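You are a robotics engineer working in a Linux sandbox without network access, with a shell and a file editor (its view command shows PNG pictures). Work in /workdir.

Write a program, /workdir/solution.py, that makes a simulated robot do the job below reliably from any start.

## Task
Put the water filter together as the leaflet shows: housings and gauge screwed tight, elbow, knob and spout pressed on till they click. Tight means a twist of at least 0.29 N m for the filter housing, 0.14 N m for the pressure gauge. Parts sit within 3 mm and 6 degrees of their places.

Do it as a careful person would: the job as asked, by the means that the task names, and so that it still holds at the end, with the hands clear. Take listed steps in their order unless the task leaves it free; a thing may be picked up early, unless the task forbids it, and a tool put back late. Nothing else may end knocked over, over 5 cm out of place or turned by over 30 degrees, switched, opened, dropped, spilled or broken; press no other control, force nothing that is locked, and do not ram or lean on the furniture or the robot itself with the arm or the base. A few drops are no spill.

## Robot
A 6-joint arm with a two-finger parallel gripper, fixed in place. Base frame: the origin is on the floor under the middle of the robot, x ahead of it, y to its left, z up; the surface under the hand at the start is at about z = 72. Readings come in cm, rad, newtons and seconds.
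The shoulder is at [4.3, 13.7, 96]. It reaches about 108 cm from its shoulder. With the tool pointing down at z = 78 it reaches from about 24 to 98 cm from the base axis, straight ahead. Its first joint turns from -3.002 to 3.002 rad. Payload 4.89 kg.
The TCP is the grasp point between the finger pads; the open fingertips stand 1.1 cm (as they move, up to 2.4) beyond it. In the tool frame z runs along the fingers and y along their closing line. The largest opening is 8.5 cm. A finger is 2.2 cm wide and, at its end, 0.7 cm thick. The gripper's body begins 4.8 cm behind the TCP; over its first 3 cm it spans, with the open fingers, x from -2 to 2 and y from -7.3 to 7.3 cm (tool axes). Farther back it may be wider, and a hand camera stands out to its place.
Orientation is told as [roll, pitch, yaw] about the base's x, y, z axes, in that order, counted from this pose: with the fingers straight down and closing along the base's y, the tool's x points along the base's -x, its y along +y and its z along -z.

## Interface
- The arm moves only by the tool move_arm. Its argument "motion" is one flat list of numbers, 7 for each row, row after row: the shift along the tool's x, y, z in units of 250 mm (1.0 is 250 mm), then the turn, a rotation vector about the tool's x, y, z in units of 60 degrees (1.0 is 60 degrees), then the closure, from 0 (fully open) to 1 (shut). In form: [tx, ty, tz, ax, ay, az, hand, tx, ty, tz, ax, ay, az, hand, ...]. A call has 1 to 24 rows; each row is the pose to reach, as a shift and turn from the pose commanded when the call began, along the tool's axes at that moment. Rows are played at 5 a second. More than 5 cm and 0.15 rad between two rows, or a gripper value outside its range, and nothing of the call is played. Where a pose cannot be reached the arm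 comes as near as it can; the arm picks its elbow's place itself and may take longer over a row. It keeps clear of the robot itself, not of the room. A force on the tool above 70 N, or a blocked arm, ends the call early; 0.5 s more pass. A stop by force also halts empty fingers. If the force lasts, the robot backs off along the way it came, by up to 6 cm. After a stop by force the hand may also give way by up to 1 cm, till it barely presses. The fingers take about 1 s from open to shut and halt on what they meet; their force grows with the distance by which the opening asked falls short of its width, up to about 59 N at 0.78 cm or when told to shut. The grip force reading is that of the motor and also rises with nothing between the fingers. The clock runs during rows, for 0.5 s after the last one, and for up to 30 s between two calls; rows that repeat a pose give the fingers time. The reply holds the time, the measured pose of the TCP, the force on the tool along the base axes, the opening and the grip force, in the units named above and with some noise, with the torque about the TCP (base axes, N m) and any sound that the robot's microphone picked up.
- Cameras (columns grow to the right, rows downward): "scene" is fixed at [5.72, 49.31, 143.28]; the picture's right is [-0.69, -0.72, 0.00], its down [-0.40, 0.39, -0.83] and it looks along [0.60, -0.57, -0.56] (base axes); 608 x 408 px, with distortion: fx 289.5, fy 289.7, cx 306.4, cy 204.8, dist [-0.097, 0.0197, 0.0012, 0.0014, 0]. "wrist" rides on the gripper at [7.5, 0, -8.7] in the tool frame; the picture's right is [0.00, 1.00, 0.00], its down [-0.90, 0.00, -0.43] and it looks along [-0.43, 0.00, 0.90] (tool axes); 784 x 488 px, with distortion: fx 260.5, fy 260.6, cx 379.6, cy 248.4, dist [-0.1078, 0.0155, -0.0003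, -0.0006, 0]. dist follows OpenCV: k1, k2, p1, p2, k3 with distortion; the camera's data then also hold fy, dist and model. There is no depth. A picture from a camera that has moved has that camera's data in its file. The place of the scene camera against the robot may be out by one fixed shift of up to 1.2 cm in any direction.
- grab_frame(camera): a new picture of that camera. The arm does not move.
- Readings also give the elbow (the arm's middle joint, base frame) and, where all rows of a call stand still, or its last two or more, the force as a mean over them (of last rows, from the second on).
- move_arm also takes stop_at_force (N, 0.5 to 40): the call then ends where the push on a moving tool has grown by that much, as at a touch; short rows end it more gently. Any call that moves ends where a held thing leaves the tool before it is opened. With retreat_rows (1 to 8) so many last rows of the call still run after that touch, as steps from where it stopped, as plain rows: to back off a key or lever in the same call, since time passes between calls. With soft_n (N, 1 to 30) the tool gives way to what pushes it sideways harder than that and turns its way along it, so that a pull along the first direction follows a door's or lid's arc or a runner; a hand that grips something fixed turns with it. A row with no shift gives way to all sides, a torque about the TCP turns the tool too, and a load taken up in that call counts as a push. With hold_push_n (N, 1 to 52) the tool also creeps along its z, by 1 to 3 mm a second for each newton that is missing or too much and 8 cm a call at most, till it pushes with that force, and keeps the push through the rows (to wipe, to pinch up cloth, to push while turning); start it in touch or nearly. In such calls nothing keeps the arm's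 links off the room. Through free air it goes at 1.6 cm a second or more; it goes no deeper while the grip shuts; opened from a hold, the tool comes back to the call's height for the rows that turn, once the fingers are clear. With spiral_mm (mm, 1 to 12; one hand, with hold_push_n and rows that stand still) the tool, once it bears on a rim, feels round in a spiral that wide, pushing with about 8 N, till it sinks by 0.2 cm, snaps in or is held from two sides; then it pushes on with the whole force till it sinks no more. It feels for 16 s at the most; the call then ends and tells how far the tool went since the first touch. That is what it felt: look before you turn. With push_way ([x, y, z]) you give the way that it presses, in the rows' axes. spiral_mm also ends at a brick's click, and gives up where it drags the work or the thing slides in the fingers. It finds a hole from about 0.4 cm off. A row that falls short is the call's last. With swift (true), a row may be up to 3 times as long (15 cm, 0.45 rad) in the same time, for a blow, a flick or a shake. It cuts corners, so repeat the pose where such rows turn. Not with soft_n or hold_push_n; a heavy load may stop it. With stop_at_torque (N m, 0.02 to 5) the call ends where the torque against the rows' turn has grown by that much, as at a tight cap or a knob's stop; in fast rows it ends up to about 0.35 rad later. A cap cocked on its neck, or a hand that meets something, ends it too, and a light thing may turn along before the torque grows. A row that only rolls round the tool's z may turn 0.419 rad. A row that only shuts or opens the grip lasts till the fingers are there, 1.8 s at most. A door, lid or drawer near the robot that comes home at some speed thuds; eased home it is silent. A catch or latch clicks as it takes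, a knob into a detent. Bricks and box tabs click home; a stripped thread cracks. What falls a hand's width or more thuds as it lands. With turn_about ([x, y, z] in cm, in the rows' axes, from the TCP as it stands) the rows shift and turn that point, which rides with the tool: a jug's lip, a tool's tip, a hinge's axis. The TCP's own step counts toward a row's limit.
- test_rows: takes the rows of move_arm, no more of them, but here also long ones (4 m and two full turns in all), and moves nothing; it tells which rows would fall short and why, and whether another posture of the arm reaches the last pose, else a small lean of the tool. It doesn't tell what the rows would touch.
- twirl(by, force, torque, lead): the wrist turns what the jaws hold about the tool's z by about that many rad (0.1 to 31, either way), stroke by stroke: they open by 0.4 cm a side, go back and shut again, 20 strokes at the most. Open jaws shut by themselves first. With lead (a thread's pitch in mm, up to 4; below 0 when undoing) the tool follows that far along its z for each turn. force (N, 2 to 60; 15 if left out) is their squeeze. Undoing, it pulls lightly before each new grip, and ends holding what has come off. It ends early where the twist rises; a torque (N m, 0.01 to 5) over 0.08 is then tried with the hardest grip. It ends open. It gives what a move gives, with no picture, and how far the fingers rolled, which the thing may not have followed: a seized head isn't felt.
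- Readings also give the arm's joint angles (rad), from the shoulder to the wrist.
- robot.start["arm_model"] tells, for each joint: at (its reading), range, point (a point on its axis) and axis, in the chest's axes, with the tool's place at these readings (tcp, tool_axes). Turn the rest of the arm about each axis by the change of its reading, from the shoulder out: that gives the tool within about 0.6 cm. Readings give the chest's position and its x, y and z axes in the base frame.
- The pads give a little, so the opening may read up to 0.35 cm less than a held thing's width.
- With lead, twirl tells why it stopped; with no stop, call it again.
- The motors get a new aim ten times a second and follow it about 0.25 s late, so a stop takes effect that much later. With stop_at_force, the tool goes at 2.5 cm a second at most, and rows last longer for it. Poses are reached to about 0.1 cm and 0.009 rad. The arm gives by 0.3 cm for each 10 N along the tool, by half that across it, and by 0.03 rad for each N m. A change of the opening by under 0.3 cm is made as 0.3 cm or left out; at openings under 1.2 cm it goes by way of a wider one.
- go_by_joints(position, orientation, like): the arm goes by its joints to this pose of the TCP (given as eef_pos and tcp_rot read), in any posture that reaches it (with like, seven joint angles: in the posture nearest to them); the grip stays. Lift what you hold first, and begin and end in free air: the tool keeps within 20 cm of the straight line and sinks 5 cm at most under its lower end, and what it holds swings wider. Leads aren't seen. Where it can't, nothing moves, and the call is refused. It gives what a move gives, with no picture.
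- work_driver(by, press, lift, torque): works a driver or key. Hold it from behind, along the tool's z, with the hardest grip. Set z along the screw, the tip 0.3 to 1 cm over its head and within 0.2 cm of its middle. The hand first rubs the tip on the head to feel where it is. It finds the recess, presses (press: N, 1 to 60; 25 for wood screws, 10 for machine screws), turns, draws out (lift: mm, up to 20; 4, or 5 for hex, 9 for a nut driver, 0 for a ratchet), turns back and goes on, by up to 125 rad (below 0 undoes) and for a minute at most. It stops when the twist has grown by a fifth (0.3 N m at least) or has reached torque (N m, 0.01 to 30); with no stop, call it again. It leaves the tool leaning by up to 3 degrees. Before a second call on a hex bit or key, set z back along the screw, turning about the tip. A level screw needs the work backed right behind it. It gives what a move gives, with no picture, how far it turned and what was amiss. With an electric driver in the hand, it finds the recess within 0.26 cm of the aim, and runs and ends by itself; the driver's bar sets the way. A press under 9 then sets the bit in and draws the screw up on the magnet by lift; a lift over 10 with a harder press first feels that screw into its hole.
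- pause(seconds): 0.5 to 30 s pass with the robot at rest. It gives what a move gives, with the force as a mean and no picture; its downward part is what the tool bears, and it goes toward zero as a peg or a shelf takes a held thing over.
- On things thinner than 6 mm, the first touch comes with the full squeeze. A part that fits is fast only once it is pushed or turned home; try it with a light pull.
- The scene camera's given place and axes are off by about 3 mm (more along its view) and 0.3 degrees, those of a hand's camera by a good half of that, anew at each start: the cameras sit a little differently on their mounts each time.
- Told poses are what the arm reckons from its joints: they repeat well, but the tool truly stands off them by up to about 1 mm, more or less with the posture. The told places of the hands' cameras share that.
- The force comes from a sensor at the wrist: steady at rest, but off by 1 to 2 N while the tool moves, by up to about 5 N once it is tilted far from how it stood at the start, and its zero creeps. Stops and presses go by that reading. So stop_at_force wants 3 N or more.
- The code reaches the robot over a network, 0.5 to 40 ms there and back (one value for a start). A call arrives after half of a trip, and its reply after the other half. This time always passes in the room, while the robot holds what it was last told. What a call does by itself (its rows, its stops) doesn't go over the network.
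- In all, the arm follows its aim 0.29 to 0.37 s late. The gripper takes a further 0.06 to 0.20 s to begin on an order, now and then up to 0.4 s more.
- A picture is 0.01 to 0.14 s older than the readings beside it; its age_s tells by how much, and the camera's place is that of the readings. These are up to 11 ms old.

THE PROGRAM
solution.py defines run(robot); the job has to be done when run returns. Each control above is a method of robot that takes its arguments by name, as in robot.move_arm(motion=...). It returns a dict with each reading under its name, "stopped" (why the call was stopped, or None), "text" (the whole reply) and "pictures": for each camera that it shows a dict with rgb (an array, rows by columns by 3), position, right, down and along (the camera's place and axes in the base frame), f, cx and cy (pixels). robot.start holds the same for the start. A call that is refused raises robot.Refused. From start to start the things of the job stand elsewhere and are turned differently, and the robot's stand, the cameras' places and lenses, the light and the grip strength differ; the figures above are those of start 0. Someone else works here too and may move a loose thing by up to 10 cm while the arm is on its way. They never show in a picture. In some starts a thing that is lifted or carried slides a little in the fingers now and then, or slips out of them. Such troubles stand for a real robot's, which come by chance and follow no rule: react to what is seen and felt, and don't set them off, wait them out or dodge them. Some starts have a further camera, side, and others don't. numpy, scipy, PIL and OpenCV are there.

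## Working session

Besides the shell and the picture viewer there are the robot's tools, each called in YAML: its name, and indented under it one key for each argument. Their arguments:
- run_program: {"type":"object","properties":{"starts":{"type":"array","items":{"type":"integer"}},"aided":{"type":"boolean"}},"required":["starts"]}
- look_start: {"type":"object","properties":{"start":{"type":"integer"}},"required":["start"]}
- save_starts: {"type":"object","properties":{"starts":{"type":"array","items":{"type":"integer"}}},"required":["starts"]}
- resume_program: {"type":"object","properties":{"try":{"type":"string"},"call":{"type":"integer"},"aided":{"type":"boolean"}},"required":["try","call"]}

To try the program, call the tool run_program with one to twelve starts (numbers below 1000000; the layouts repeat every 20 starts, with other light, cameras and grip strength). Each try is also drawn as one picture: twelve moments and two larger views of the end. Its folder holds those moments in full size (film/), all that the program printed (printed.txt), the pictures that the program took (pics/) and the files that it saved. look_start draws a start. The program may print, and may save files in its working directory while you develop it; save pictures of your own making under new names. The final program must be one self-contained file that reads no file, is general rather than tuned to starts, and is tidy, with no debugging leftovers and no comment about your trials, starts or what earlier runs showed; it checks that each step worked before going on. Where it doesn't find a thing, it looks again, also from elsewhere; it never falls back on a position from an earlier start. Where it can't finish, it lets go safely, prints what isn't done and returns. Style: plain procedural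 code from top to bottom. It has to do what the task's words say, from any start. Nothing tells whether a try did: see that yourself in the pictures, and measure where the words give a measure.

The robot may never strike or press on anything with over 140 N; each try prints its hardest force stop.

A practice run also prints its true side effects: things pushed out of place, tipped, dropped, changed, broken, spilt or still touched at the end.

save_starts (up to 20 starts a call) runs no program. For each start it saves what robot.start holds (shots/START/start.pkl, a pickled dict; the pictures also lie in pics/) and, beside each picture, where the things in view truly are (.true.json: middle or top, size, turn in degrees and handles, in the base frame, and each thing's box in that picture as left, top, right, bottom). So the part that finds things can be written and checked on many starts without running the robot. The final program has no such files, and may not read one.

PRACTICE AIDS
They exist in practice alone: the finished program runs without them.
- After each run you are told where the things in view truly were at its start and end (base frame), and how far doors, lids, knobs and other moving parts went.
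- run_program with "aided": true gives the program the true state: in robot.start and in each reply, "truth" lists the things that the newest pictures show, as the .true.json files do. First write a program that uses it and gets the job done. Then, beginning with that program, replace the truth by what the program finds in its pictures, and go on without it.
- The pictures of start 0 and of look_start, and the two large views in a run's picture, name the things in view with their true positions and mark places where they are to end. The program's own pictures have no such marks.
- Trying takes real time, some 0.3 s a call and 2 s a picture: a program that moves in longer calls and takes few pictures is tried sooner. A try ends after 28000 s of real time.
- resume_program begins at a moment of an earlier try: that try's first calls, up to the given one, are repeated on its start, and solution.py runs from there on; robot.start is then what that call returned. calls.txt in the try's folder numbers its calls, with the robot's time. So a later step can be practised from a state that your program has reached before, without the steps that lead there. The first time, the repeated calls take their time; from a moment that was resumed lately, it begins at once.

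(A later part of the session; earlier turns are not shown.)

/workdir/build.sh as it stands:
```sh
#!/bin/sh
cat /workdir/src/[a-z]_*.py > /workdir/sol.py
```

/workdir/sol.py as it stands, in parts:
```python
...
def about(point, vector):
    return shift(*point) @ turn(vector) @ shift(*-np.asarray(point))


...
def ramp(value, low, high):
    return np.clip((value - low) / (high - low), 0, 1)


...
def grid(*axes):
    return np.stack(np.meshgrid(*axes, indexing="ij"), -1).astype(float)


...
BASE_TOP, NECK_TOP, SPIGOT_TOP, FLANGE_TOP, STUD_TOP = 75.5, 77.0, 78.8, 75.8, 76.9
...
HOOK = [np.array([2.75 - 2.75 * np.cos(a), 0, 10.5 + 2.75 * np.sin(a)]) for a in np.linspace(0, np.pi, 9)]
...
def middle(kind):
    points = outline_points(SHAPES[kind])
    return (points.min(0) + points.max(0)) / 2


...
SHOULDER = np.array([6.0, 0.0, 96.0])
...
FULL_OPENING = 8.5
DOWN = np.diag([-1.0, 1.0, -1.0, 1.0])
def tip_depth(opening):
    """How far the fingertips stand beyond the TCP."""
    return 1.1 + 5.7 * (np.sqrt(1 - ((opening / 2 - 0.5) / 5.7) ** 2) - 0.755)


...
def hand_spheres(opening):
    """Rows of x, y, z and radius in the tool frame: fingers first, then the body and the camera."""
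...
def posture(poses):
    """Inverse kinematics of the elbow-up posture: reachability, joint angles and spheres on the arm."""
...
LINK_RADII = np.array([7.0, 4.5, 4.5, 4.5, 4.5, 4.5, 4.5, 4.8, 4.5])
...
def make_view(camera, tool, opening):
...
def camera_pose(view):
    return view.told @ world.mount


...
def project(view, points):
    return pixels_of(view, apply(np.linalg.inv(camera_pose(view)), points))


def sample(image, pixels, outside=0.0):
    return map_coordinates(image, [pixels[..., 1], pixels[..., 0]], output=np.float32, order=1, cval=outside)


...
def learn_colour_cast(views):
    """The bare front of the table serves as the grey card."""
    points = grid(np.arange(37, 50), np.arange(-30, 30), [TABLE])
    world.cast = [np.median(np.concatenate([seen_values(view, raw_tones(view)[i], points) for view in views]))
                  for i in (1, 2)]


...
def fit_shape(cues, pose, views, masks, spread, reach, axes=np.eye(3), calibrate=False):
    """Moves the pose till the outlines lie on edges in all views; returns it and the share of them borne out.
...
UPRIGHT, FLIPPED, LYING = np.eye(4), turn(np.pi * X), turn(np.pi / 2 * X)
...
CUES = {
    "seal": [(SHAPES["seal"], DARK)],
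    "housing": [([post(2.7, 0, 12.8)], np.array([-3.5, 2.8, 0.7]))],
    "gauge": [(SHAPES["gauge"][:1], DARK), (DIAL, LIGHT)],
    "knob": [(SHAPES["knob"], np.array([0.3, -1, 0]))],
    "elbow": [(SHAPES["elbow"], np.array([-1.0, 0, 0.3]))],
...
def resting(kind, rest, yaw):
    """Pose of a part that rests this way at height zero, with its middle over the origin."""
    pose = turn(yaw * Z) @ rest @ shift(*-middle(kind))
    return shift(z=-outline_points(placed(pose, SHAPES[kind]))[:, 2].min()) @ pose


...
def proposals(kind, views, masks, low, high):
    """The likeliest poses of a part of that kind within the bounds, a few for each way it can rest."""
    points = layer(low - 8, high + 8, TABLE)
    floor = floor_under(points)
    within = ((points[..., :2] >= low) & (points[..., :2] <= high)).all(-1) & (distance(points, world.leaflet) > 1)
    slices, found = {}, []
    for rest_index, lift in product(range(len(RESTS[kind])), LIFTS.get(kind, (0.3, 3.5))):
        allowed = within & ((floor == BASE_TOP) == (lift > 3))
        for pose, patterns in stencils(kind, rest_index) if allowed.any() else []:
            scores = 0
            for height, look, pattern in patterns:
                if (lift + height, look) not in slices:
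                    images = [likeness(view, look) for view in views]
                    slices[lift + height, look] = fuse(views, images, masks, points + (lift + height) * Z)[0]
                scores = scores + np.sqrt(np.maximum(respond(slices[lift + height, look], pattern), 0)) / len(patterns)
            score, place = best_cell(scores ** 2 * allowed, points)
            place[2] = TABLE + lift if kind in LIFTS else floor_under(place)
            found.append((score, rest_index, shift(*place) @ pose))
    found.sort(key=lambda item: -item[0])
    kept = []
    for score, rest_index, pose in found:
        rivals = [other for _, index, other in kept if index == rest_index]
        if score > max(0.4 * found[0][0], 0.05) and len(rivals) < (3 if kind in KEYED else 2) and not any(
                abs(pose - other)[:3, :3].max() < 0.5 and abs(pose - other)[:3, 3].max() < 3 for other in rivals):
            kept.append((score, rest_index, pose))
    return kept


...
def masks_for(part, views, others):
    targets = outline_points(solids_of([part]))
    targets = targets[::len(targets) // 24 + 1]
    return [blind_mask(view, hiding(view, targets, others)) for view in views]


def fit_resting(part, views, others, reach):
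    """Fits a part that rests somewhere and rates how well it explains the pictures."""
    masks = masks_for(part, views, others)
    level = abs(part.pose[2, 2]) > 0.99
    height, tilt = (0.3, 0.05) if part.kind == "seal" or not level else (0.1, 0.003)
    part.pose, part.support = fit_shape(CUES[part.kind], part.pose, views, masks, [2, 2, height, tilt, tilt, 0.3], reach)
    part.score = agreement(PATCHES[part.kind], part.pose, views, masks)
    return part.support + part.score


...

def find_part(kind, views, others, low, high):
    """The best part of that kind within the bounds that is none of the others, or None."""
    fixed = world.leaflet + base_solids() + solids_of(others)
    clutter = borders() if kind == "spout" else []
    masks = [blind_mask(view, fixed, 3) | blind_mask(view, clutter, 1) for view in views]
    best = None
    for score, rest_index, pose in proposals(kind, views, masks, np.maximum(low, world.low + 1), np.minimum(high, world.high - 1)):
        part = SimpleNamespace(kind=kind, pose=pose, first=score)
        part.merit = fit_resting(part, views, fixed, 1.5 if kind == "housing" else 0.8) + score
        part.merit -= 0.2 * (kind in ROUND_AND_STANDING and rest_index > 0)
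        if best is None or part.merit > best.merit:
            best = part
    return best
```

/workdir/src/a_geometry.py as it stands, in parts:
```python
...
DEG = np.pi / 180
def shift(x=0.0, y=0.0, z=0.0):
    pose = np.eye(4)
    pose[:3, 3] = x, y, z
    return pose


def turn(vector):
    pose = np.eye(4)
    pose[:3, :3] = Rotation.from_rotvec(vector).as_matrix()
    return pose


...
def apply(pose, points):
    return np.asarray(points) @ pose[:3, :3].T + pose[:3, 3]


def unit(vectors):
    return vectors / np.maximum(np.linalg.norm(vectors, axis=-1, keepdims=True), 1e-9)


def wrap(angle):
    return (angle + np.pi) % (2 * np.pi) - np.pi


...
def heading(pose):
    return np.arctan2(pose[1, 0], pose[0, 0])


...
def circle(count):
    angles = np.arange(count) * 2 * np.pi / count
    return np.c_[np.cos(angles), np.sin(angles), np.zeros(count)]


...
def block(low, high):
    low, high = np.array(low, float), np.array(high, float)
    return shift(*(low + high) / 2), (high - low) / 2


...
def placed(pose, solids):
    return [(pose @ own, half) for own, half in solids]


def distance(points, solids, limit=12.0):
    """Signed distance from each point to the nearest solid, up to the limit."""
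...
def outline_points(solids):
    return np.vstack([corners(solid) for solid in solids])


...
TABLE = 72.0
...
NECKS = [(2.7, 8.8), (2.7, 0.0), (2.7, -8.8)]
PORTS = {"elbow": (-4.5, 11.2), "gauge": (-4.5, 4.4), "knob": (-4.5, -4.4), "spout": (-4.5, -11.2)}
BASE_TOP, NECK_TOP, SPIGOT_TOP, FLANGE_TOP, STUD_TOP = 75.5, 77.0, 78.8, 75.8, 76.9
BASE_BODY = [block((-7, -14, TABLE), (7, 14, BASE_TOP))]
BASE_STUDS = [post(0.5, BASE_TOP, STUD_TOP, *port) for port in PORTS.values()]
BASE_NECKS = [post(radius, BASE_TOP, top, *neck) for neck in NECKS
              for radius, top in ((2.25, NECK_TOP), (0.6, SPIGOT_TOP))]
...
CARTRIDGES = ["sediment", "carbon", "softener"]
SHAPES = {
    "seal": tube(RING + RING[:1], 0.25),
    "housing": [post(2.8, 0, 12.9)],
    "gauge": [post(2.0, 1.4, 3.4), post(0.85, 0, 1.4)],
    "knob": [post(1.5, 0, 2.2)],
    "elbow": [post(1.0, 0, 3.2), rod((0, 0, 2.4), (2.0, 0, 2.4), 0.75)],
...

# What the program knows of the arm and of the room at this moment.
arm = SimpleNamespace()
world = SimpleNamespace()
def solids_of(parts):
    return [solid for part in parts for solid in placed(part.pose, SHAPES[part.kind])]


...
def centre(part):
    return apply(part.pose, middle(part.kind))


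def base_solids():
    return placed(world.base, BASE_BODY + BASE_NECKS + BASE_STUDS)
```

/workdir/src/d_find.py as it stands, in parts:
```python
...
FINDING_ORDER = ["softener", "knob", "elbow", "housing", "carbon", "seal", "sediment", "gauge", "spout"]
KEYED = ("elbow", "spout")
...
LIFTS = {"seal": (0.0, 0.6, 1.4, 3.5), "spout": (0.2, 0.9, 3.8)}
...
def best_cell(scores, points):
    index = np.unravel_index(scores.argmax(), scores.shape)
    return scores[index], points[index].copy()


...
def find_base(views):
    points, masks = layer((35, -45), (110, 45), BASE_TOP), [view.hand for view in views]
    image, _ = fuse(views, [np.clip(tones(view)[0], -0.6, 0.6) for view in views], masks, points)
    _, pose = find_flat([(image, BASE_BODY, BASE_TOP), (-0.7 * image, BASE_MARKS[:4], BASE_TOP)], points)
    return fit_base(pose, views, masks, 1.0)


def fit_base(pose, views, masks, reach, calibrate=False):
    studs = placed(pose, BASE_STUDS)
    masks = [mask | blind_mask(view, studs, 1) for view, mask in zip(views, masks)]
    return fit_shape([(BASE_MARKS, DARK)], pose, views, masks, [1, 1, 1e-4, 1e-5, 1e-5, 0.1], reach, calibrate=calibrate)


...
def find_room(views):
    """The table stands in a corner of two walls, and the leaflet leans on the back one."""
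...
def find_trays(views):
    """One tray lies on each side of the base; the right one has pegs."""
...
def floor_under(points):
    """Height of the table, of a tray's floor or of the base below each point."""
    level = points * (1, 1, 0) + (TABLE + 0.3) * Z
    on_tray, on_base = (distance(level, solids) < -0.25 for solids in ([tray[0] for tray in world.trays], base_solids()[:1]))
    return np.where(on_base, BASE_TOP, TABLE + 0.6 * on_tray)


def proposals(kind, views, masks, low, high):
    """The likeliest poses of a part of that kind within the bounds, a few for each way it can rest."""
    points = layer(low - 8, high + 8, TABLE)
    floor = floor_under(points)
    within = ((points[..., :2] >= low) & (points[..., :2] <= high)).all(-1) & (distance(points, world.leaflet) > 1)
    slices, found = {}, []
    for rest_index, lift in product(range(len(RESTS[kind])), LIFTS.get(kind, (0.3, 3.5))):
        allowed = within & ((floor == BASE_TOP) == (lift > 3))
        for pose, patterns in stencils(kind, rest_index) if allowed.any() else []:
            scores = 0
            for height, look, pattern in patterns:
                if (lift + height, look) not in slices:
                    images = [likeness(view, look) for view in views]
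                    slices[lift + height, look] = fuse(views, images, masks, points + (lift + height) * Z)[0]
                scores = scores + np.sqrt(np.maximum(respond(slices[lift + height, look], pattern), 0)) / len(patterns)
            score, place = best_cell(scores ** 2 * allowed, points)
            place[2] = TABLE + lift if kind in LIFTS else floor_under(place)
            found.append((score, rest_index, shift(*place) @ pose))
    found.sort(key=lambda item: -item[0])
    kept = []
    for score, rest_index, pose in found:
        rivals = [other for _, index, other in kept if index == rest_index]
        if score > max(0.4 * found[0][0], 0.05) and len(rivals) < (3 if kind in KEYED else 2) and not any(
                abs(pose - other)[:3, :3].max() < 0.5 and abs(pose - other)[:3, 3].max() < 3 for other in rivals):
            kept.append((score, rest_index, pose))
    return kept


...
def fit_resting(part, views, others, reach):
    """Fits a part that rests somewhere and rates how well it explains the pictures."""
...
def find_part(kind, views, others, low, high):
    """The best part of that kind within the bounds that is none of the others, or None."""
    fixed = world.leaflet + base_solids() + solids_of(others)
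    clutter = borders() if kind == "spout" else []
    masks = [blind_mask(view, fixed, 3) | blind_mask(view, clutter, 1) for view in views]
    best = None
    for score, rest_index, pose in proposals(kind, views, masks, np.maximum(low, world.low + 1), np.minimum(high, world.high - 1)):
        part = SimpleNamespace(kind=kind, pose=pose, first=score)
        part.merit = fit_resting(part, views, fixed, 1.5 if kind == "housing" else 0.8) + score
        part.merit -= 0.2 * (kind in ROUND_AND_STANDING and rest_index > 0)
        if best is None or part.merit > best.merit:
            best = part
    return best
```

```bash
cd /workdir && python3 - <<'F'
p='src/d_find.py'; s=open(p).read()
old=s[s.index("            score, place = best_cell(scores ** 2"):s.index("    found.sort(key")]
new='''            scores = scores ** 2 * allowed
            for _ in range(2):
                score, place = best_cell(scores, points)
                scores[np.linalg.norm(points - place, axis=-1) < 4] = 0
                place[2] = TABLE + lift if kind in LIFTS else floor_under(place)
                found.append((score, rest_index, shift(*place) @ pose))
'''
s=s.replace(old,new).replace("len(rivals) < (3 if kind in KEYED else 2)","len(rivals) < 3")
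s=s.replace("    fixed = world.leaflet + base_solids() + solids_of(others)","    fixed = world.leaflet + base_solids() + solids_of(others + fitted())")
open(p,'w').write(s)
p='src/a_geometry.py'; s=open(p).read()
s=s.replace('''def base_solids():
    return placed(world.base, BASE_BODY + BASE_NECKS + BASE_STUDS)
''','''def base_solids():
    return placed(world.base, BASE_BODY + BASE_NECKS + BASE_STUDS)


def fitted():
    return [SimpleNamespace(kind=step.kind, pose=world.base @ step.home) for step in world.done]
''')
s=s.replace('''# What the program knows''','''

def step_of(kind, place, height, yaw=0.0):
    return SimpleNamespace(kind=kind, place=place, home=shift(*place, height) @ turn(yaw * Z))


# The leaflet's steps in their order, each with the pose on the base where the part ends.
STEPS = [step_of("seal", neck, BASE_TOP) for neck in NECKS]
STEPS += [step_of(kind, neck, 77.05) for kind, neck in zip(CARTRIDGES, NECKS)]
STEPS += [step_of("housing", neck, 76.0) for neck in NECKS]
STEPS += [step_of(kind, PORTS[kind], FLANGE_TOP, yaw)
          for kind, yaw in (("gauge", 0), ("knob", 0), ("elbow", np.pi / 2), ("spout", np.pi))]

# What the program knows''').replace("}\n\n\n\ndef step_of","}\n\n\ndef step_of")
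open(p,'w').write(s)
F
cat > src/e_move.py <<'F'
# ---------------------------------------------------------------- moving

ROWS_PER_CALL, ROW_SHIFT, ROW_TURN = 20, 3.5, 0.12
ABOVE_LOOSE_PARTS = 87.0


class Setback(Exception):
    """Something did not work out; the program recovers and tries the step again."""


def tool_pose(place, spin=0.0, lean=np.zeros(3)):
    return shift(*place) @ turn(lean) @ turn(spin * Z) @ DOWN


def lean_and_spin(pose):
    lean = unit(np.cross(-Z, pose[:3, 2])) * np.arccos(np.clip(-pose[2, 2], -1, 1))
    return lean, heading(turn(-lean) @ pose @ DOWN)


def leg(start, end, step=ROW_SHIFT):
    """Poses on the straight way, with the wrist rolling the way round that its joint allows."""
    (lean, spin), (end_lean, end_spin) = lean_and_spin(start), lean_and_spin(end)
    joints = posture(np.array([start, end]))
    sweep = np.diff(joints.pan - joints.roll)[0]
    sweep += wrap(end_spin - spin - sweep)
    way, tilt = end[:3, 3] - start[:3, 3], end_lean - lean
    count = int(max(np.linalg.norm(way) / step, (np.linalg.norm(tilt) + abs(sweep)) / ROW_TURN)) + 1
    return np.array([tool_pose(start[:3, 3] + share * way, spin + share * sweep, lean + share * tilt)
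                     for share in np.arange(1, count + 1) / count])


def note(reply):
    arm.reply = reply
    arm.measured = shift(*reply["eef_pos"]) @ turn(Rotation.from_euler("xyz", reply["tcp_rot"]).as_rotvec()) @ DOWN
    arm.heard += str(reply.get("heard", ""))
    return reply


def holding():
    return arm.reply["gripper_width"] > arm.opening + 0.12


def play(poses, **limits):
    """Sends the poses as rows. Returns whether they ran to their end, or False if one of the limits ended them."""
    for first in range(0, len(poses), ROWS_PER_CALL):
        chunk = np.array(poses[first:first + ROWS_PER_CALL])
        steps = np.linalg.inv(arm.pose) @ chunk
        rows = np.c_[steps[:, :3, 3] / 25, Rotation.from_matrix(steps[:, :3, :3]).as_rotvec() / (np.pi / 3),
                     np.full(len(steps), 1 - arm.opening / FULL_OPENING)]
        reply = note(arm.robot.move_arm(motion=rows.ravel().tolist(), **limits))
        fell_short = "out of reach" in reply["text"]
        arm.pose = arm.measured if reply["stopped"] or fell_short or "hold_push_n" in limits else chunk[-1]
        if arm.held and not holding():
            arm.held = None
            raise Setback("the part slipped out of the fingers")
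        if fell_short or (reply["stopped"] and not limits):
            raise Setback(reply["stopped"] or "a pose was out of reach")
        if reply["stopped"]:
            return False
    return True


def move(goal, step=ROW_SHIFT):
    play(leg(arm.pose, goal, step))


def settle(goal):
    """Goes to a pose in free air and takes out what the arm stands off it."""
    play([*leg(arm.pose, goal), goal])
    if np.linalg.norm(arm.measured[:3, 3] - goal[:3, 3]) > 0.1 or abs(arm.measured - goal)[:3, :3].max() > 0.01:
        arm.pose = arm.measured
        play([*leg(arm.pose, goal), goal])


def feel(goal, force=4.0, step=0.15):
    """Moves gently toward the goal. Returns whether the tool met something on the way."""
    return not play(leg(arm.pose, goal, step), stop_at_force=force)


def set_opening(opening):
    if abs(opening - arm.opening) > 0.01:
        arm.opening = opening
        play([arm.pose])


def floors():
    return [block((*world.low, 0), (*world.high, TABLE))] + [tray[0] for tray in world.trays] + base_solids()[:1]


def obstacles(but=None):
    (front, right), (back, left) = world.low, world.high
    walls = [block((front - 50, right - 20, 0), (back + 20, right + 0.7, 200)),
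             block((back - 0.3, right, 0), (back + 20, left + 50, 200))]
    parts = [part for part in world.parts if part is not but and part is not arm.held]
    return (walls + world.leaflet + [solid for tray in world.trays for solid in tray[1:]] + base_solids()[1:]
            + solids_of(parts + [part for part in fitted() if part.kind not in ["seal"]]))


def moving_spheres(opening, part=None):
    """Spheres on the hand and points on the part that it holds, in the tool frame."""
    load = outline_points(placed(part.grip, SHAPES[part.kind])) if part else np.zeros((0, 3))
    load = load[::len(load) // 150 + 1]
    return np.vstack([hand_spheres(round(opening, 1)), np.c_[load, np.zeros(len(load))]])


def places_of(spheres, poses):
    return np.einsum("nij,kj->nki", poses[:, :3, :3], spheres[:, :3]) + poses[:, None, :3, 3]


def clearance(poses, spheres, solids):
    """For each pose the least gap between the arm and the solids; far below zero where it is out of reach."""
    joints = posture(poses)
    gaps = np.c_[distance(places_of(spheres, poses), solids, 7.0) - spheres[:, 3],
                 distance(joints.links, solids) - LINK_RADII - 1]
    return np.where(joints.reachable, gaps.min(1), -9)


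def routes(start, goal):
    """Lists of waypoints: first the plain ways over the top, then roundabout ones."""
    yield [goal]
    for height, pull in product((91, 95, 99, 103, 107), (0, 6, 14)):
        yield [shift(*max(height - end[2, 3], 0) * Z - pull * unit((end[:3, 3] - SHOULDER) * (1, 1, 0))) @ end
               for end in (start, goal)] + [goal]
    chance = np.random.default_rng(0)
    for _ in range(200):
        up, down = (shift(*chance.uniform((-6, -4, 0), (1, 6, 16)) * (chance.random() < 0.5 or Z)) for _ in range(2))
        hub = tool_pose(chance.uniform((50, -15, 96), (75, 25, 112)), chance.uniform(-2, 2))
        yield [up @ start, hub, down @ goal, goal]


def travel(goal):
    """Goes to the goal by the cheapest of the routes that keep clear of all that is known."""
    spheres, solids = moving_spheres(arm.reply["gripper_width"], arm.held), obstacles() + floors()
    least = min(0.8, clearance(np.array([arm.pose, goal]), spheres, solids).min() - 0.15)
    best_cost, best = np.inf, None
    for index, route in enumerate(routes(arm.pose, goal)):
        if best and index > 15:
            break
        poses = np.vstack([[arm.pose]] + [leg(a, b, 1.5) for a, b in zip([arm.pose] + route, route)])
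        steps, joints = np.diff(poses[:, :3, 3], axis=0), posture(poses)
        low = (places_of(spheres, poses)[1:, :, 2] - spheres[:, 3]).min(1) < ABOVE_LOOSE_PARTS
        cost = np.linalg.norm(steps, axis=1).sum() + 3 * np.linalg.norm(steps[low, :2], axis=1).sum()
        if cost < best_cost and joints.reachable[1:].all() and abs(np.diff(joints.roll)).max() < 1:
            gaps = clearance(poses[1:], spheres, solids)
            cost += 6 * np.maximum(2.5 - gaps, 0).sum()
            if cost < best_cost and gaps.min() > max(least, -1):
                best_cost, best = cost, route
    if best is None:
        raise Setback("no clear way was found")
    for waypoint in best[:-1]:
        if abs(waypoint - arm.pose).max() > 0.01:
            move(waypoint)
    settle(goal)


F
cat > src/f_look.py <<'F'
# ---------------------------------------------------------------- looking

SURVEY_PLACES = [(61, -18), (61, 10), (61, 36), (78, 33), (80, 8), (80, -18)]
SURVEY_HEIGHT = 106.0
LEAST_MERIT = {"spout": 0.6}


def look():
    reply = note(arm.robot.grab_frame(camera="wrist"))
    return make_view(reply["pictures"]["wrist"], arm.measured, reply["gripper_width"])


def look_from(pose):
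    travel(pose)
    return look()


def visible_share(view, targets, solids):
    sight = targets + np.arange(1.5, 25, 0.7)[:, None, None] * unit(camera_pose(view)[:3, 3] - targets)
    free = (sample(view.hand, project(view, targets), 1) == 0) & (distance(sight, solids, 1.0).min(0) > 0.2)
    return free.mean()


def viewpoints(targets, count, but=None, height=92.0):
    """Tool poses that show the target points unhidden, from near by and from different sides."""
    spot, solids, options = targets.mean(0), obstacles(but), []
    for x, y, spin in product((-12, -5, 2, 9, 16), (-14, -7, 0, 7, 14), np.array([0, -50, 50, -100, 100]) * DEG):
        pose = tool_pose((spot[0] + x, spot[1] + y, height), spin)
        view = SimpleNamespace(**{**vars(world.sample_view), "told": pose @ world.camera_seat})
        eye, along = view.told[:3, 3], view.told[:3, 2]
        if unit(spot - eye) @ along > 0.75:
            nearness = 25 / np.linalg.norm(spot - eye)
            options.append((pose, unit(spot - eye), visible_share(view, targets, solids) ** 2 * nearness * (1 - 0.08 * abs(spin))))
    gaps = clearance(np.array([option[0] for option in options]), moving_spheres(0), obstacles())
    options, chosen = [option for option, gap in zip(options, gaps) if gap > 2], []
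    for _ in range(count if options else 0):
        chosen.append(max(options, key=lambda option: option[2] * min(
            [0.9] + [np.linalg.norm(option[1] - other[1]) for other in chosen])))
    return sorted([option[0] for option in chosen], key=lambda pose: heading(pose @ DOWN))


def look_around(targets, count, but=None, height=92.0):
    set_opening(0)
    return [look_from(pose) for pose in viewpoints(targets, count, but, height)]


def loose_kinds():
    kinds = [step.kind for step in STEPS[len(world.done):]]
    return sorted(kinds, key=FINDING_ORDER.index)


def credible(part):
    return part is not None and part.merit > LEAST_MERIT.get(part.kind, 1.0)


def survey():
    """Looks over the whole table and finds the room, the base and all loose parts."""
    set_opening(0)
    world.parts = []
    views = [look_from(tool_pose((x, y, SURVEY_HEIGHT))) for x, y in SURVEY_PLACES]
    world.sample_view, world.camera_seat = views[0], np.linalg.inv(views[0].tool) @ views[0].told
    learn_colour_cast(views)
    world.base, _ = find_base(views)
    find_room(views)
    find_trays(views)
    views += calibrate_camera()
    for x, y in ((-12, -36), (12, -36), (-6, 30)):
        views += look_around(apply(world.base, circle(8) * 9 + (x, y, TABLE + 1)), 1, height=96)
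    for kind in loose_kinds():
        part = find_part(kind, views, world.parts, world.low, world.high)
        if credible(part):
            world.parts.append(part)


def calibrate_camera():
    """Views of the base's marks with the hand turned each way tell how the camera sits on it."""
    poses = [tool_pose(apply(world.base, (x, y, 94)), spin * DEG)
             for x, y, spin in ((-3, -6, -95), (-6, 0, -45), (-7, 0, 0), (-6, 0, 45), (-3, 6, 95), (-14, 0, 150))]
    gaps = clearance(np.array(poses), moving_spheres(0), obstacles())
    views = [look_from(pose) for pose, gap in zip(poses, gaps) if gap > 2]
    world.base, _ = fit_base(world.base, views, [view.hand for view in views], 0.6, calibrate=True)
    return views


def refit(part, views, reach):
    others = [other for other in world.parts if other is not part]
    return fit_resting(part, views, world.leaflet + base_solids() + solids_of(others + fitted()), reach)


def find_near(part, views, radius):
    others = [other for other in world.parts if other is not part]
    return find_part(part.kind, views, others, centre(part)[:2] - radius, centre(part)[:2] + radius)


def spread_points(part):
    points = outline_points(solids_of([part]))
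    return points[::len(points) // 24 + 1]


def inspect(part):
    """Looks at a loose part from near by and brings its pose up to date. Returns the views."""
    for _ in range(3):
        views, before = look_around(spread_points(part), 3, part), centre(part)
        found = find_near(part, views, 12) if views else None
        if not credible(found):
            break
        part.pose, part.merit, part.support, part.score = found.pose, found.merit, found.support, found.score
        if np.linalg.norm(centre(part) - before) < 4:
            return views
    raise Setback(f"the {part.kind} is not where it was")


F
./build.sh; python3 - <<'F'
import pickle
s=pickle.load(open('/workdir/shots/2/start.pkl','rb')); print(s['arm_model'], list(s['pictures']))
F
cat runs/009_start2/calls.txt | head -5
```

```text
{'at': [-0.37333, 0.04695, 0.0, 1.85598, 1.90346, 1.57062, -0.3735], 'range': [[-2.96706, 2.96706], [-1.65806, 1.95477], [0.0, 0.0], [0.03491, 2.86234], [-1.15192, 4.76475], [-2.96706, 2.96706], [-3.05433, 3.05433]], 'point': [[6.0, 0.0, 0.0], [11.03, 12.85, 0.0], [11.03, 12.85, 0.0], [8.11, -0.08, 42.45], [42.62, -13.59, 29.67], [47.25, -1.77, 29.67], [56.57, -5.42, 19.67]], 'axis': [[0.0, 0.0, 1.0], [0.3648, 0.9311, 0.0], [0.0, 0.0, 0.0], [0.3648, 0.9311, 0.0], [-0.3648, -0.9311, 0.0], [-0.9311, 0.3648, -0.0004], [0.0005, 0.0, -1.0]], 'slides': [False, False, False, False, False, False, False], 'tcp': [56.57, -5.42, 5.47], 'tool_axes': [[-1.0, -0.0002, -0.0005], [-0.0002, 1.0, 0.0], [0.0005, 0.0, -1.0]]} ['scene', 'wrist']
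1 2.7 s move_arm
2 4.7 s move_arm
3 4.8 s grab_frame
4 8.0 s move_arm
5 8.0 s grab_frame
```

```bash
cd /workdir && cat > src/g_grasp.py <<'F'
# ---------------------------------------------------------------- grasping

MOST_TILT = 57 * DEG
APPROACH, LIFT = 5.0, 3.0
LEANS = np.array([0, 12, -12, 24, -24, 35, -35, 45, -45, 55, -55]) * DEG
YAWS = np.arange(24) * 15 * DEG


def handle(point, width, squeeze, tube_axis=None, closing=None, cost=0.0, depth=1.1):
    """A place to grip: across a tube from any side, or along one closing line. depth counts from the fingertips."""
    return SimpleNamespace(point=np.array(point, float), width=width, grip=max(width - squeeze, 0), cost=cost,
                           opening=width + (1.3 if depth > 1 else 1.0), tube_axis=tube_axis, closing=closing, depth=depth)


HANDLES = {
    "seal": [handle(out * 2.53 + 0.25 * Z, 0.8, 0.8, closing=out, depth=0.17) for out in circle(16)],
    "housing": [handle(height * Z, 5.6, 0.4, Z, cost=cost) for height, cost in ((11.3, 0.2), (9.3, 0), (3.6, 0.3), (1.6, 0.4))],
    "gauge": [handle(2.4 * Z, 4.0, 0.45, Z)],
    "knob": [handle(1.3 * Z, 3.0, 0.9, Z)],
    "elbow": [handle((0.65, 0, 2.4), 3.3, 0.9, closing=X), handle(1.8 * Z, 2.0, 0.9, closing=Y, cost=1.5)],
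    "spout": [handle(1.6 * Z, 2.2, 0.9, Z), handle(10.4 * Z, 1.0, 1.0, closing=Y, cost=0.1)]
             + [handle(height * Z, 1.0, 1.0, Z, cost=1.0) for height in (4.8, 7.5)]
             + [handle((a + b) / 2, 1.0, 1.0, unit(b - a), cost=2.0) for a, b in zip(HOOK[1::2], HOOK[2::2])],
    **{kind: [handle(8.4 * Z, 3.9, 0.4, Z), handle(7.0 * Z, 3.9, 0.4, Z, cost=0.2)] for kind in CARTRIDGES},
}


def awkwardness(poses):
    joints, tilt = posture(poses), np.arccos(np.clip(-poses[:, 2, 2], -1, 1))
    cost = 0.8 * tilt ** 2 + 0.06 * abs(joints.roll) + ramp(abs(joints.roll), 2.4, 3.0) + ramp(-joints.bend, -0.6, -0.3)
    return np.where(joints.reachable & (tilt < MOST_TILT), cost, np.inf)


def grasps(part):
    """All ways to hold the part where it is, the handiest first."""
    found = []
    for hold in HANDLES[part.kind]:
        if hold.closing is None:
            axis = part.pose[:3, :3] @ hold.tube_axis
            level = unit(np.cross(axis, Z if abs(axis[2]) < 0.97 else world.base[:3, 0]))
            closings = [turn(angle * axis)[:3, :3] @ level for angle in YAWS]
        else:
            closings = [sign * part.pose[:3, :3] @ hold.closing for sign in (1, -1)]
        for closing, lean in product(closings, LEANS[:1] if part.kind == "seal" else LEANS):
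            if abs(closing[2]) < 0.7:
                along = turn(lean * closing)[:3, :3] @ unit(closing * closing[2] - Z)
                pose = shift(*apply(part.pose, hold.point) + (hold.depth - tip_depth(hold.width)) * along)
                pose[:3, :3] = np.transpose([np.cross(closing, along), closing, along])
                up = unit(Z - closing * closing[2])
                found += [SimpleNamespace(hold=hold, pose=shift(*rise * up) @ pose, cost=hold.cost + rise + closing[2] ** 2)
                          for rise in ((0,) if part.kind == "seal" else (0, 0.25, 0.5, 0.75))]
    for grasp, cost in zip(found, awkwardness(np.array([grasp.pose for grasp in found])) if found else []):
        grasp.cost += cost
        grasp.relative = np.linalg.inv(part.pose) @ grasp.pose
    return sorted((grasp for grasp in found if grasp.cost < np.inf), key=lambda grasp: grasp.cost)


def crampedness(pose, hold, lift, solids):
    """Cost of the open hand's way along its fingers to this pose, and of the closed hand's way straight up from it."""
    opened, closed = moving_spheres(hold.opening), moving_spheres(hold.width)
    if min(clearance(pose[None], spheres, floors())[0] for spheres in (opened, closed)) < 0.04:
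        return np.inf
    gap = clearance(np.array([pose @ shift(z=-back) for back in np.linspace(0, APPROACH, 4)]), opened, solids).min()
    if gap > 0.2:
        gap = min(gap, clearance(np.array([shift(z=up) @ pose for up in np.linspace(0, lift, 4)]), closed, solids).min())
    return 3 * max(1.3 - gap, 0) ** 2 if gap > 0.2 else np.inf


def plan(part, goals, lift=LIFT, most_lean=np.pi):
    """The best grasp that is clear both where the part is and at one of the goal poses, with that goal; or None."""
    solids, own = obstacles(but=part), solids_of([part])
    shape = outline_points(SHAPES[part.kind])
    goals = np.array([goal for goal in goals if distance(apply(goal, shape), solids, 1.0).min() > 0.1]).reshape(-1, 4, 4)
    best_cost, best = np.inf, None
    for grasp in grasps(part) if len(goals) else []:
        if grasp.cost > best_cost - 0.1:
            break
        lean = np.arccos(np.clip(-grasp.relative[2, 2], -1, 1))
        costs = awkwardness(goals @ grasp.relative) + (3 * lean if most_lean < np.pi else 0) + grasp.cost
        if lean > most_lean or costs.min() > best_cost - 0.1:
            continue
        way = np.array([grasp.pose @ shift(z=-back) for back in (0, 1.5, 3)])
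        if clearance(way, moving_spheres(grasp.hold.opening), own).min() < 0.15:
            continue
        costs += crampedness(grasp.pose, grasp.hold, LIFT, solids)
        for index in np.argsort(costs):
            if not costs[index] < best_cost - 0.1:
                break
            cost = costs[index] + crampedness(goals[index] @ grasp.relative, grasp.hold, lift, solids)
            if cost < best_cost:
                best_cost, best = cost, (grasp, goals[index])
    return best


def back_away(length=APPROACH):
    move(arm.pose @ shift(z=-length))


def pick(part, grasp, views):
    set_opening(grasp.hold.opening)
    view, planned = look_from(grasp.pose @ shift(z=-APPROACH)), part.pose
    if not still_there(part, views, view):
        raise Setback(f"the {part.kind} has moved")
    pose = part.pose @ grasp.relative
    if part.kind not in KEYED:
        swing = Rotation.align_vectors([part.pose[:3, 2]], [planned[:3, 2]])[0].as_rotvec()
        part.pose = about(centre(part), swing) @ shift(*centre(part) - apply(planned, middle(part.kind))) @ planned
        pose = part.pose @ grasp.relative
    settle(pose @ shift(z=-APPROACH))
    if feel(pose @ shift(z=-1.0), 5.0, 0.5) or feel(pose, 4.0, 0.2):
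        short = np.linalg.norm(arm.pose[:3, 3] - pose[:3, 3])
        back_away(0.15 if short < 0.4 else APPROACH)
        if short >= 0.4:
            raise Setback(f"the fingers met something on their way to the {part.kind}")
    set_opening(grasp.hold.grip)
    if not (holding() and abs(arm.reply["gripper_width"] - grasp.hold.width) < 0.5):
        set_opening(grasp.hold.opening)
        back_away()
        raise Setback(f"the {part.kind} was not gripped")
    part.grip, part.hold = np.linalg.inv(arm.measured) @ part.pose, grasp.hold
    part.grip[1, 3] -= apply(part.grip, grasp.hold.point)[1]
    arm.held = part
    move(shift(z=LIFT) @ arm.pose, 1.5)


def check_grip(view):
    """Finds how the held part sits in the fingers now; it can only have moved in the plane of the pads."""
    part = arm.held
    pose, support = fit_shape(CUES[part.kind], view.tool @ part.grip, [view], [view.hand],
                              [0.2, 0.003, 0.2, 0.001, 0.05, 0.001], 1.0, axes=view.tool[:3, :3])
    part.grip = np.linalg.inv(view.tool) @ pose
    return support


def holding_at(pose):
    """The tool pose that puts the held part at this pose."""
    return pose @ np.linalg.inv(arm.held.grip)


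def let_go():
    part, arm.held = arm.held, None
    part.pose = arm.measured @ part.grip
    set_opening(part.hold.opening)
    back_away()


def set_down(goal):
    """Stands or lays the held part on the table."""
    check_grip(look_from(holding_at(shift(z=LIFT) @ goal)))
    settle(holding_at(shift(z=LIFT) @ goal))
    if not feel(holding_at(shift(z=0.8) @ goal), 4.0, 0.5):
        feel(holding_at(shift(z=-1.5) @ goal), 3.0, 0.1)
    let_go()


def free_places(part):
    """A few places on the bare table with room around them, near the middle of the arm's range."""
    points = grid(np.arange(world.low[0] + 12, world.high[0] - 12, 2), np.arange(world.low[1] + 18, world.high[1] - 12, 2), [TABLE])
    points = points.reshape(-1, 3)
    room = distance(points + 0.3 * Z, obstacles(but=part) + floors()[1:], 14.0)
    rating = np.where(room > 5, room - 0.25 * np.linalg.norm(points - (60, 5, TABLE), axis=1), -99)
    places = []
    for _ in range(3):
        places.append(points[rating.argmax()])
        rating[np.linalg.norm(points - places[-1], axis=1) < 9] = -99
    return places


def table_poses(part, rests, yaws):
    return [shift(*place) @ resting(part.kind, rest, yaw) for place, rest, yaw in product(free_places(part), rests, yaws)]


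F
cat > src/h_fit.py <<'F'
# ---------------------------------------------------------------- fitting the parts

# Heights of a part's mouth: where it first meets the base or what is on it, and where it comes to rest.
ENTRY = {"seal": SPIGOT_TOP, "housing": 87.6, **{kind: SPIGOT_TOP for kind in CARTRIDGES}, **{kind: STUD_TOP for kind in PORTS}}
LANDING = {"seal": 77.1, "housing": 76.9, "gauge": 76.5, "knob": 75.95, "elbow": 75.95, "spout": 75.95,
           **{kind: 77.05 for kind in CARTRIDGES}}
HOVER = 1.2
THREADS = {"housing": SimpleNamespace(pitch=0.3, torque=0.55, width=5.6, height=11.6),
           "gauge": SimpleNamespace(pitch=0.175, torque=0.3, width=4.0, height=3.0)}


def seat_pose(step, height, yaw=0.0):
    return world.base @ shift(z=height - step.home[2, 3]) @ step.home @ turn(yaw * Z)


def mouth_height():
    return (arm.measured @ arm.held.grip)[2, 3]


def at_height(height):
    """The present tool pose, raised or lowered to put the held part's mouth at this height."""
    return shift(z=height - (arm.pose @ arm.held.grip)[2, 3]) @ arm.pose


def bring_over(step, yaw):
    """Carries the held part to just over its seat and lines it up by what the camera sees there."""
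    height = ENTRY[step.kind] + HOVER
    view = look_from(holding_at(seat_pose(step, height, yaw)))
    check_grip(view)
    settle(holding_at(seat_pose(step, height, yaw)))


def slide_on(step, rest):
    """Lowers the held part to the given height; where it catches on the way, it tries a little to each side."""
    entry, start = ENTRY[step.kind], arm.pose
    offsets = [0 * X, *circle(6) * 0.13, *circle(10) * 0.26]
    for offset in offsets:
        move(shift(*offset + (at_height(entry + 0.35)[2, 3] - start[2, 3]) * Z) @ start)
        caught = feel(at_height(max(entry - 0.6, rest)), 3.5, 0.12)
        if not caught and entry - rest > 1.5:
            caught = feel(at_height(rest + 0.6), 4.0, 0.5)
        if not caught:
            feel(at_height(rest - 0.3), 3.5, 0.1)
        if mouth_height() < rest + min(0.4, (entry - rest) * 0.6):
            return
        move(at_height(entry + 0.35))
    raise Setback(f"the {step.kind} does not go onto its seat")


def fit_seal(step):
    feel(at_height(LANDING["seal"] - 0.4), 3.0, 0.15)
    let_go()
    set_opening(4.9)
    for spin in (0, 90 * DEG):
        place = seat_pose(step, 0)[:3, 3]
        travel(tool_pose(place + 82 * Z, spin))
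        feel(tool_pose(place + 77.7 * Z, spin), 7.0, 0.25)
        back_away()


def fit_cartridge(step):
    slide_on(step, LANDING[step.kind])
    let_go()


def upward_force():
    return arm.reply["contact_force"][2]


def press_home(step):
    zero = upward_force()
    slide_on(step, LANDING[step.kind])
    arm.heard = ""
    for _ in range(30):
        if arm.heard or upward_force() - zero > 50:
            break
        move(shift(z=-0.12) @ arm.pose)
    move(shift(z=0.03 * (upward_force() - zero - 4)) @ arm.pose)
    if not arm.heard:
        raise Setback(f"the {step.kind} does not click")
    let_go()


def twist():
    return arm.reply["moment"][2]


def free_sweep(step, thread):
    """The widest range of spins, up to half a turn, in which the hand has room around the seated part."""
    spins = heading(world.base) + np.arange(-170, 171, 2) * DEG
    place = seat_pose(step, step.home[2, 3] + thread.height - 1.1 + tip_depth(thread.width))[:3, 3]
    poses = np.array([tool_pose(place, spin) for spin in spins])
    gaps = np.minimum(*(clearance(poses, moving_spheres(thread.width + extra), obstacles()) for extra in (0, 0.7)))
    ranges = [(first, last) for first in range(len(spins)) for last in range(first + 5, min(first + 81, len(spins)))
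              if gaps[first:last + 1].min() > 0.35]
    if not ranges:
        raise Setback(f"there is no room to turn the {step.kind}")
    first, last = max(ranges, key=lambda ends: ends[1] - ends[0] - 0.01 * abs(sum(ends) - len(spins)))
    return spins[first], spins[last]


def turn_about_seat(axis, angle, thread):
    """Tightens by the angle, following the thread. Returns the angle turned before the twist rose."""
    start, count = arm.pose, int(abs(angle) / ROW_TURN) + 1
    play([shift(z=-thread.pitch * part / (2 * np.pi)) @ about(axis, -part * Z) @ start
          for part in np.linspace(0, angle, count + 1)[1:]], stop_at_torque=0.12)
    return wrap(heading(start) - heading(arm.pose))


def screw_home(step):
    thread, part = THREADS[step.kind], arm.held
    low, high = free_sweep(step, thread)
    slide_on(step, LANDING[step.kind])
    axis = seat_pose(step, 0)[:3, 3] * (1, 1, 0)
    full = (LANDING[step.kind] - step.home[2, 3]) / thread.pitch * 2 * np.pi
    turned = turn_about_seat(axis, 6 * DEG, thread)
    arm.held = None
    while turned < 1.6 * full:
        set_opening(thread.width + 0.7)
        height = max(LANDING[step.kind] - thread.pitch * turned / (2 * np.pi), step.home[2, 3])
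        settle(tool_pose(axis + (height + thread.height - 1.1 + tip_depth(thread.width)) * Z, high))
        zero, left = twist(), high - low
        set_opening(thread.width - 0.3)
        while left > 2 * DEG:
            if twist() - zero > thread.torque:
                set_opening(thread.width + 0.7)
                back_away()
                return
            resisting = twist() - zero > 0.13
            if resisting:
                set_opening(thread.width - 0.9)
            angle = max(turn_about_seat(axis, 1.5 * DEG if resisting else left, thread), 0.5 * DEG)
            turned, left = turned + angle, left - angle
    raise Setback(f"the {step.kind} does not get tight")


def seat_goals(step):
    yaws = [0.0] if step.kind in KEYED else YAWS
    return [seat_pose(step, LANDING[step.kind] + (0.3 if step.kind == "seal" else 0), yaw) for yaw in yaws]


def yaw_on_seat(step, goal):
    return heading(np.linalg.inv(world.base @ step.home) @ goal)


def restage(part, step, views):
    """Moves the part to where it is easier to take: upright if that can be done at once, else lying."""
    if part.kind == "spout":
        found = plan(part, [seat_pose(step, 76.3, yaw) for yaw in YAWS])
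        if found:
            pick(part, found[0], views)
            bring_over(step, yaw_on_seat(step, found[1]))
            slide_on(step, 76.55)
            let_go()
            return True
    for rests, yaws in (([UPRIGHT], YAWS), ([LYING, LYING.T], (0, np.pi)))[part.kind == "spout":]:
        found = plan(part, table_poses(part, rests, yaws))
        if found:
            pick(part, found[0], views)
            set_down(found[1])
            return True
    return False


def fetch(step, attempt):
    """Gets a part for the step into the hand, held so that it can go straight on. Returns it and its turn on the seat."""
    parts = sorted((part for part in world.parts if part.kind == step.kind), key=lambda part: -round(part.pose[2, 2]))
    if not parts:
        raise Setback(f"no {step.kind} is to be seen")
    part = parts[attempt % len(parts)]
    for _ in range(4):
        views = inspect(part)
        most_lean = np.pi if step.kind in ("knob", "elbow", "spout") else 14 * DEG
        found = plan(part, seat_goals(step), ENTRY[step.kind] + HOVER - LANDING[step.kind], most_lean)
        if found:
            pick(part, found[0], views)
            return part, yaw_on_seat(step, found[1])
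        if not restage(part, step, views):
            raise Setback(f"the {step.kind} cannot be gripped")
    raise Setback(f"the {step.kind} cannot be brought upright")


def do_step(step, attempt):
    part, yaw = fetch(step, attempt)
    bring_over(step, yaw)
    world.parts.remove(part)
    if step.kind == "seal":
        fit_seal(step)
    elif step.kind in CARTRIDGES:
        fit_cartridge(step)
    elif step.kind in THREADS:
        screw_home(step)
    else:
        press_home(step)
    world.done.append(step)


def begin(robot):
    vars(world).update(base=shift(500), trays=[], leaflet=[], parts=[], done=[], mount=np.eye(4),
                       low=np.array([0, -200]), high=np.array([200, 200]))
    vars(arm).update(robot=robot, held=None, heard="", opening=min(robot.start["gripper_width"], FULL_OPENING))
    note(robot.start)
    arm.pose = arm.measured


F
python3 - <<'F'
p='/workdir/src/f_look.py'; s=open(p).read()
a=s.index('def refit'); b=s.index('def spread_points')
s=s[:a]+'''def refit(part, views, reach):
    others = [other for other in world.parts if other is not part]
    return fit_resting(part, views, world.leaflet + base_solids() + solids_of(others + fitted()), reach)


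def find_near(part, views, radius):
    others = [other for other in world.parts if other is not part]
    return find_part(part.kind, views, others, centre(part)[:2] - radius, centre(part)[:2] + radius, [part.pose])


def still_there(part, views, view):
    """Refines the part's pose with one more view and tells whether that view bears it out."""
    before = centre(part)
    refit(part, views + [view], 0.4)
    return np.linalg.norm(centre(part) - before) < 0.6


'''+s[b:]
open(p,'w').write(s)
p='/workdir/src/d_find.py'; s=open(p).read()
s=s.replace("def find_part(kind, views, others, low, high):","def find_part(kind, views, others, low, high, hints=()):")
s=s.replace('''    for score, rest_index, pose in proposals(kind, views, masks, np.maximum(low, world.low + 1), np.minimum(high, world.high - 1)):
''','''    found = proposals(kind, views, masks, np.maximum(low, world.low + 1), np.minimum(high, world.high - 1))
    for score, pose in found + [(max([0.3] + [score for score, _ in found]), hint) for hint in hints]:
''').replace("and rest_index > 0)","and part.pose[2, 2] < 0.95)")
s=s.replace('''            kept.append((score, rest_index, pose))
    return kept''','''            kept.append((score, rest_index, pose))
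    return [(score, pose) for score, _, pose in kept]''')
s=s.replace("level = abs(part.pose[2, 2]) > 0.99","level = abs(part.pose[2, 2]) > 0.99 and part.kind != \"spout\"")
s=s.replace('''    masks = masks_for(part, views, others)
    level''','''    masks = masks_for(part, views, others)
    level''')
open(p,'w').write(s)
F
cat > harness.py <<'F'
"""dev only: logging wrappers round sol.py"""
import sys,os,time,pickle,traceback,copy
sys.path.insert(0,'/workdir')
import numpy as np, sol
from sol import *
LOG=open('log.txt','w'); N={'calls':0,'pics':0}; TRUTH={}
def log(*a): print(*a,file=LOG,flush=True)
f2=lambda v:'['+' '.join('%.2f'%x for x in np.ravel(v))+']'
NAME={'seal':'seal','housing':'filter housing','gauge':'gauge','knob':'knob','elbow':'elbow','spout':'spout','sediment':'sediment','carbon':'carbon','softener':'softener'}
class Spy:
    def __init__(s,r): s.r=r; s.start=r.start; s.Refused=r.Refused; s.rec=[]
    def __getattr__(s,n):
        def call(**kw):
            rep=getattr(s.r,n)(**kw); N['calls']+=1
            if n=='grab_frame': N['pics']+=1
            if 'truth' in rep: TRUTH['now']=rep['truth']
            if n=='move_arm':
                k={a:b for a,b in kw.items() if a!='motion'}
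                log('    #%d'%N['calls'],len(kw['motion'])//7,k or '',f2(rep['eef_pos']),'r',f2(np.degrees(rep['tcp_rot'])),'F',f2(rep['contact_force']),'M',f2(rep['moment']),'w',rep['gripper_width'],rep['finger_force'],(rep['stopped'] or '')[:60],rep.get('heard',''))
            return rep
        return call
def true_of(kind,c):
    T=[t for t in TRUTH.get('now',[]) if NAME.get(kind,kind) in t['name']]
    return min(T,key=lambda t:np.linalg.norm(np.array(t['centre'])-c)) if T else None
def cmp(kind,pose):
    c=apply(pose,middle(kind)); t=true_of(kind,c)
    s='%s c%s tilt %.1f head %.1f'%(kind,f2(c),np.degrees(np.arccos(np.clip(pose[2,2],-1,1))),np.degrees(heading(pose)))
    if t: s+=' ERR%s ttilt %.1f tyaw %.1f'%(f2(c-t['centre']),t['tilt'],t['yaw'])
    return s
SNAP=[]
def slim(v): 
    return dict(n=v.n,tool=v.tool,opening=v.opening)
def snap(tag,**kw):
    w={k:v for k,v in vars(world).items() if k!='sample_view'}
    SNAP.append(dict(tag=tag,call=N['calls'],world=copy.deepcopy(w),held=copy.deepcopy(arm.held),truth=TRUTH.get('now'),arm=(arm.pose,arm.opening),**copy.deepcopy(kw)))
    pickle.dump(SNAP,open('snap.pk','wb'))
def wrap_fn(name,before=None,after=None):
    f=getattr(sol,name)
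    def g(*a,**k):
        if before: before(*a,**k)
        t=time.process_time(); r=f(*a,**k)
        if after: after(r,time.process_time()-t,*a,**k)
        return r
    setattr(sol,name,g)
VIEWS=[]
def a_look(v,t):
    v.n=N['pics']; v.opening=arm.reply['gripper_width']; v.truth=TRUTH.get('now'); VIEWS.append(dict(slim(v),truth=v.truth,call=N['calls'])); pickle.dump(VIEWS,open('views.pk','wb')); log('    pic',v.n)
wrap_fn('look',after=a_look)
def a_survey(r,t):
    b=true_of('filter base',world.base[:3,3])
    log('SURVEY %.0fs'%t,'base',f2(world.base[:2,3]),'%.2f'%np.degrees(heading(world.base)),b and (b['centre'],b['yaw']),'mount',f2(world.mount[:3,3]),f2(np.degrees(Rotation.from_matrix(world.mount[:3,:3]).as_rotvec())))
    log('  ',' '.join('%s%.2f'%(p.kind[:4],p.merit) for p in world.parts)); snap('survey')
wrap_fn('survey',after=a_survey)
def a_insp(r,t,p): log('INSPECT %.0fs'%t,cmp(p.kind,p.pose),'merit %.2f sup %.2f agr %.2f'%(p.merit,p.support,p.score),[v.n for v in r]); snap('inspect',part=p,views=[v.n for v in r])
wrap_fn('inspect',after=a_insp)
def a_plan(r,t,p,*a,**k):
    if not r: log('PLAN none %.1fs'%t); return
    g,goal=r; tl=lambda P:'tilt %.0f spin %.0f'%(np.degrees(np.arccos(np.clip(-P[2,2],-1,1))),np.degrees(lean_and_spin(P)[1]))
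    log('PLAN %.1fs'%t,'hold',f2(g.hold.point),'cost %.2f'%g.cost,tl(g.pose),'->',f2(goal[:3,3]),tl(goal@g.relative))
wrap_fn('plan',after=a_plan)
def a_still(r,t,p,views,view): log('HOVER',r,cmp(p.kind,p.pose),'sup %.2f'%p.support,view.n); snap('hover',part=p,views=[v.n for v in views+[view]])
wrap_fn('still_there',after=a_still)
def b_grip(view): N['grip']=arm.held.grip; snap('grip',views=[view.n])
def a_grip(r,t,view):
    p=arm.held; d=p.grip@np.linalg.inv(N['grip'])
    log('GRIP',view.n,'sup',r,'d',f2(apply(p.grip,middle(p.kind))-apply(N['grip'],middle(p.kind))),'rot',f2(np.degrees(Rotation.from_matrix(d[:3,:3]).as_rotvec())),'\n   nominal',cmp(p.kind,view.tool@N['grip']),'\n   fitted ',cmp(p.kind,view.tool@p.grip))
wrap_fn('check_grip',b_grip,a_grip)
def b_step(step,*a): log('STEP',len(world.done),step.kind,'call',N['calls'],'cpu %.0f'%time.process_time()); snap('step')
wrap_fn('do_step',b_step)
def restore(folder,call):
    S=[s for s in pickle.load(open(folder+'/snap.pk','rb')) if s['call']<=call][-1]
    vars(world).update(S['world']); world.done=STEPS[:len(world.done)]; arm.pose,arm.opening=S['arm']
    o=arm.opening; sol.set_opening(0); world.sample_view=sol.look()
F
cat > solution.py <<'F'
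import sys; sys.path.insert(0,'/workdir')
from harness import *
def run(robot):
    try:
        sol.begin(Spy(robot)); sol.survey()
        for step in STEPS[:7]: sol.do_step(step,0)
    except Exception as e:
        log(traceback.format_exc()); print(repr(e))
    print(N['calls'],N['pics'],time.process_time())
F
./build.sh; python3 -c "import sol"
```

```text
(no output)
```

run_program:
  starts: [2]
  aided: true

```text
start 2: the program ran to its end; ended at 4 s after 3 calls; force stops 0; side effects: none; picture: runs/017_start2/film.png
truly, at the start (base frame, cm): filter base middle [71.8, 9.4, 75.4], turned -90.0 degrees; housing seal middle [59.0, 43.9, 73.6], turned -88.0 degrees; sediment cartridge middle [58.2, -37.4, 77.2], turned 45.0 degrees; housing seal middle [59.3, 36.8, 73.6], turned -88.0 degrees; carbon cartridge middle [74.6, -27.3, 77.8], turned -170.0 degrees; housing seal middle [59.5, 29.7, 73.6], turned -88.0 degrees; softener cartridge middle [92.5, -13.9, 77.2], turned -165.0 degrees; filter housing middle [74.7, 37.7, 75.4], turned -119.0 degrees; filter housing middle [67.3, 37.1, 79.0], turned -88.0 degrees; filter housing middle [54.3, 14.9, 74.8], turned 152.0 degrees; inlet elbow middle [82.7, -31.4, 72.9], turned 92.0 degrees; pressure gauge middle [55.7, -0.6, 73.7], turned -73.0 degrees; valve knob middle [70.7, -14.1, 73.7], turned -156.0 degrees; swan spout middle [62.7, -15.0, 73.4], turned -38.0 degrees; draining tray middle [63.7, -20.6, 72.9], turned -90.0 degrees; leaflet middle [89.2, 12.4, 85.3], turned -90.0 degrees
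truly, at the end (base frame, cm): filter base middle [71.8, 9.4, 75.4], turned -90.0 degrees; housing seal middle [59.0, 43.9, 73.6], turned -88.0 degrees; sediment cartridge middle [58.2, -37.4, 77.2], turned 45.0 degrees; housing seal middle [59.3, 36.8, 73.6], turned -88.0 degrees; carbon cartridge middle [74.6, -27.3, 77.8], turned -170.0 degrees; housing seal middle [59.5, 29.7, 73.6], turned -88.0 degrees; softener cartridge middle [92.5, -13.9, 77.2], turned -165.0 degrees; filter housing middle [74.7, 37.7, 75.4], turned -119.0 degrees; filter housing middle [67.3, 37.1, 79.0], turned -88.0 degrees; filter housing middle [54.3, 14.9, 74.8], turned 152.0 degrees; inlet elbow middle [82.7, -31.4, 72.9], turned 92.0 degrees; pressure gauge middle [55.7, -0.6, 73.7], turned -73.0 degrees; valve knob middle [70.7, -14.1, 73.7], turned -156.0 degrees; swan spout middle [62.7, -15.0, 73.4], turned -38.0 degrees; draining tray middle [63.7, -20.6, 72.9], turned -90.0 degrees
KeyError('eef_pos')
3 1 0.378535338
```

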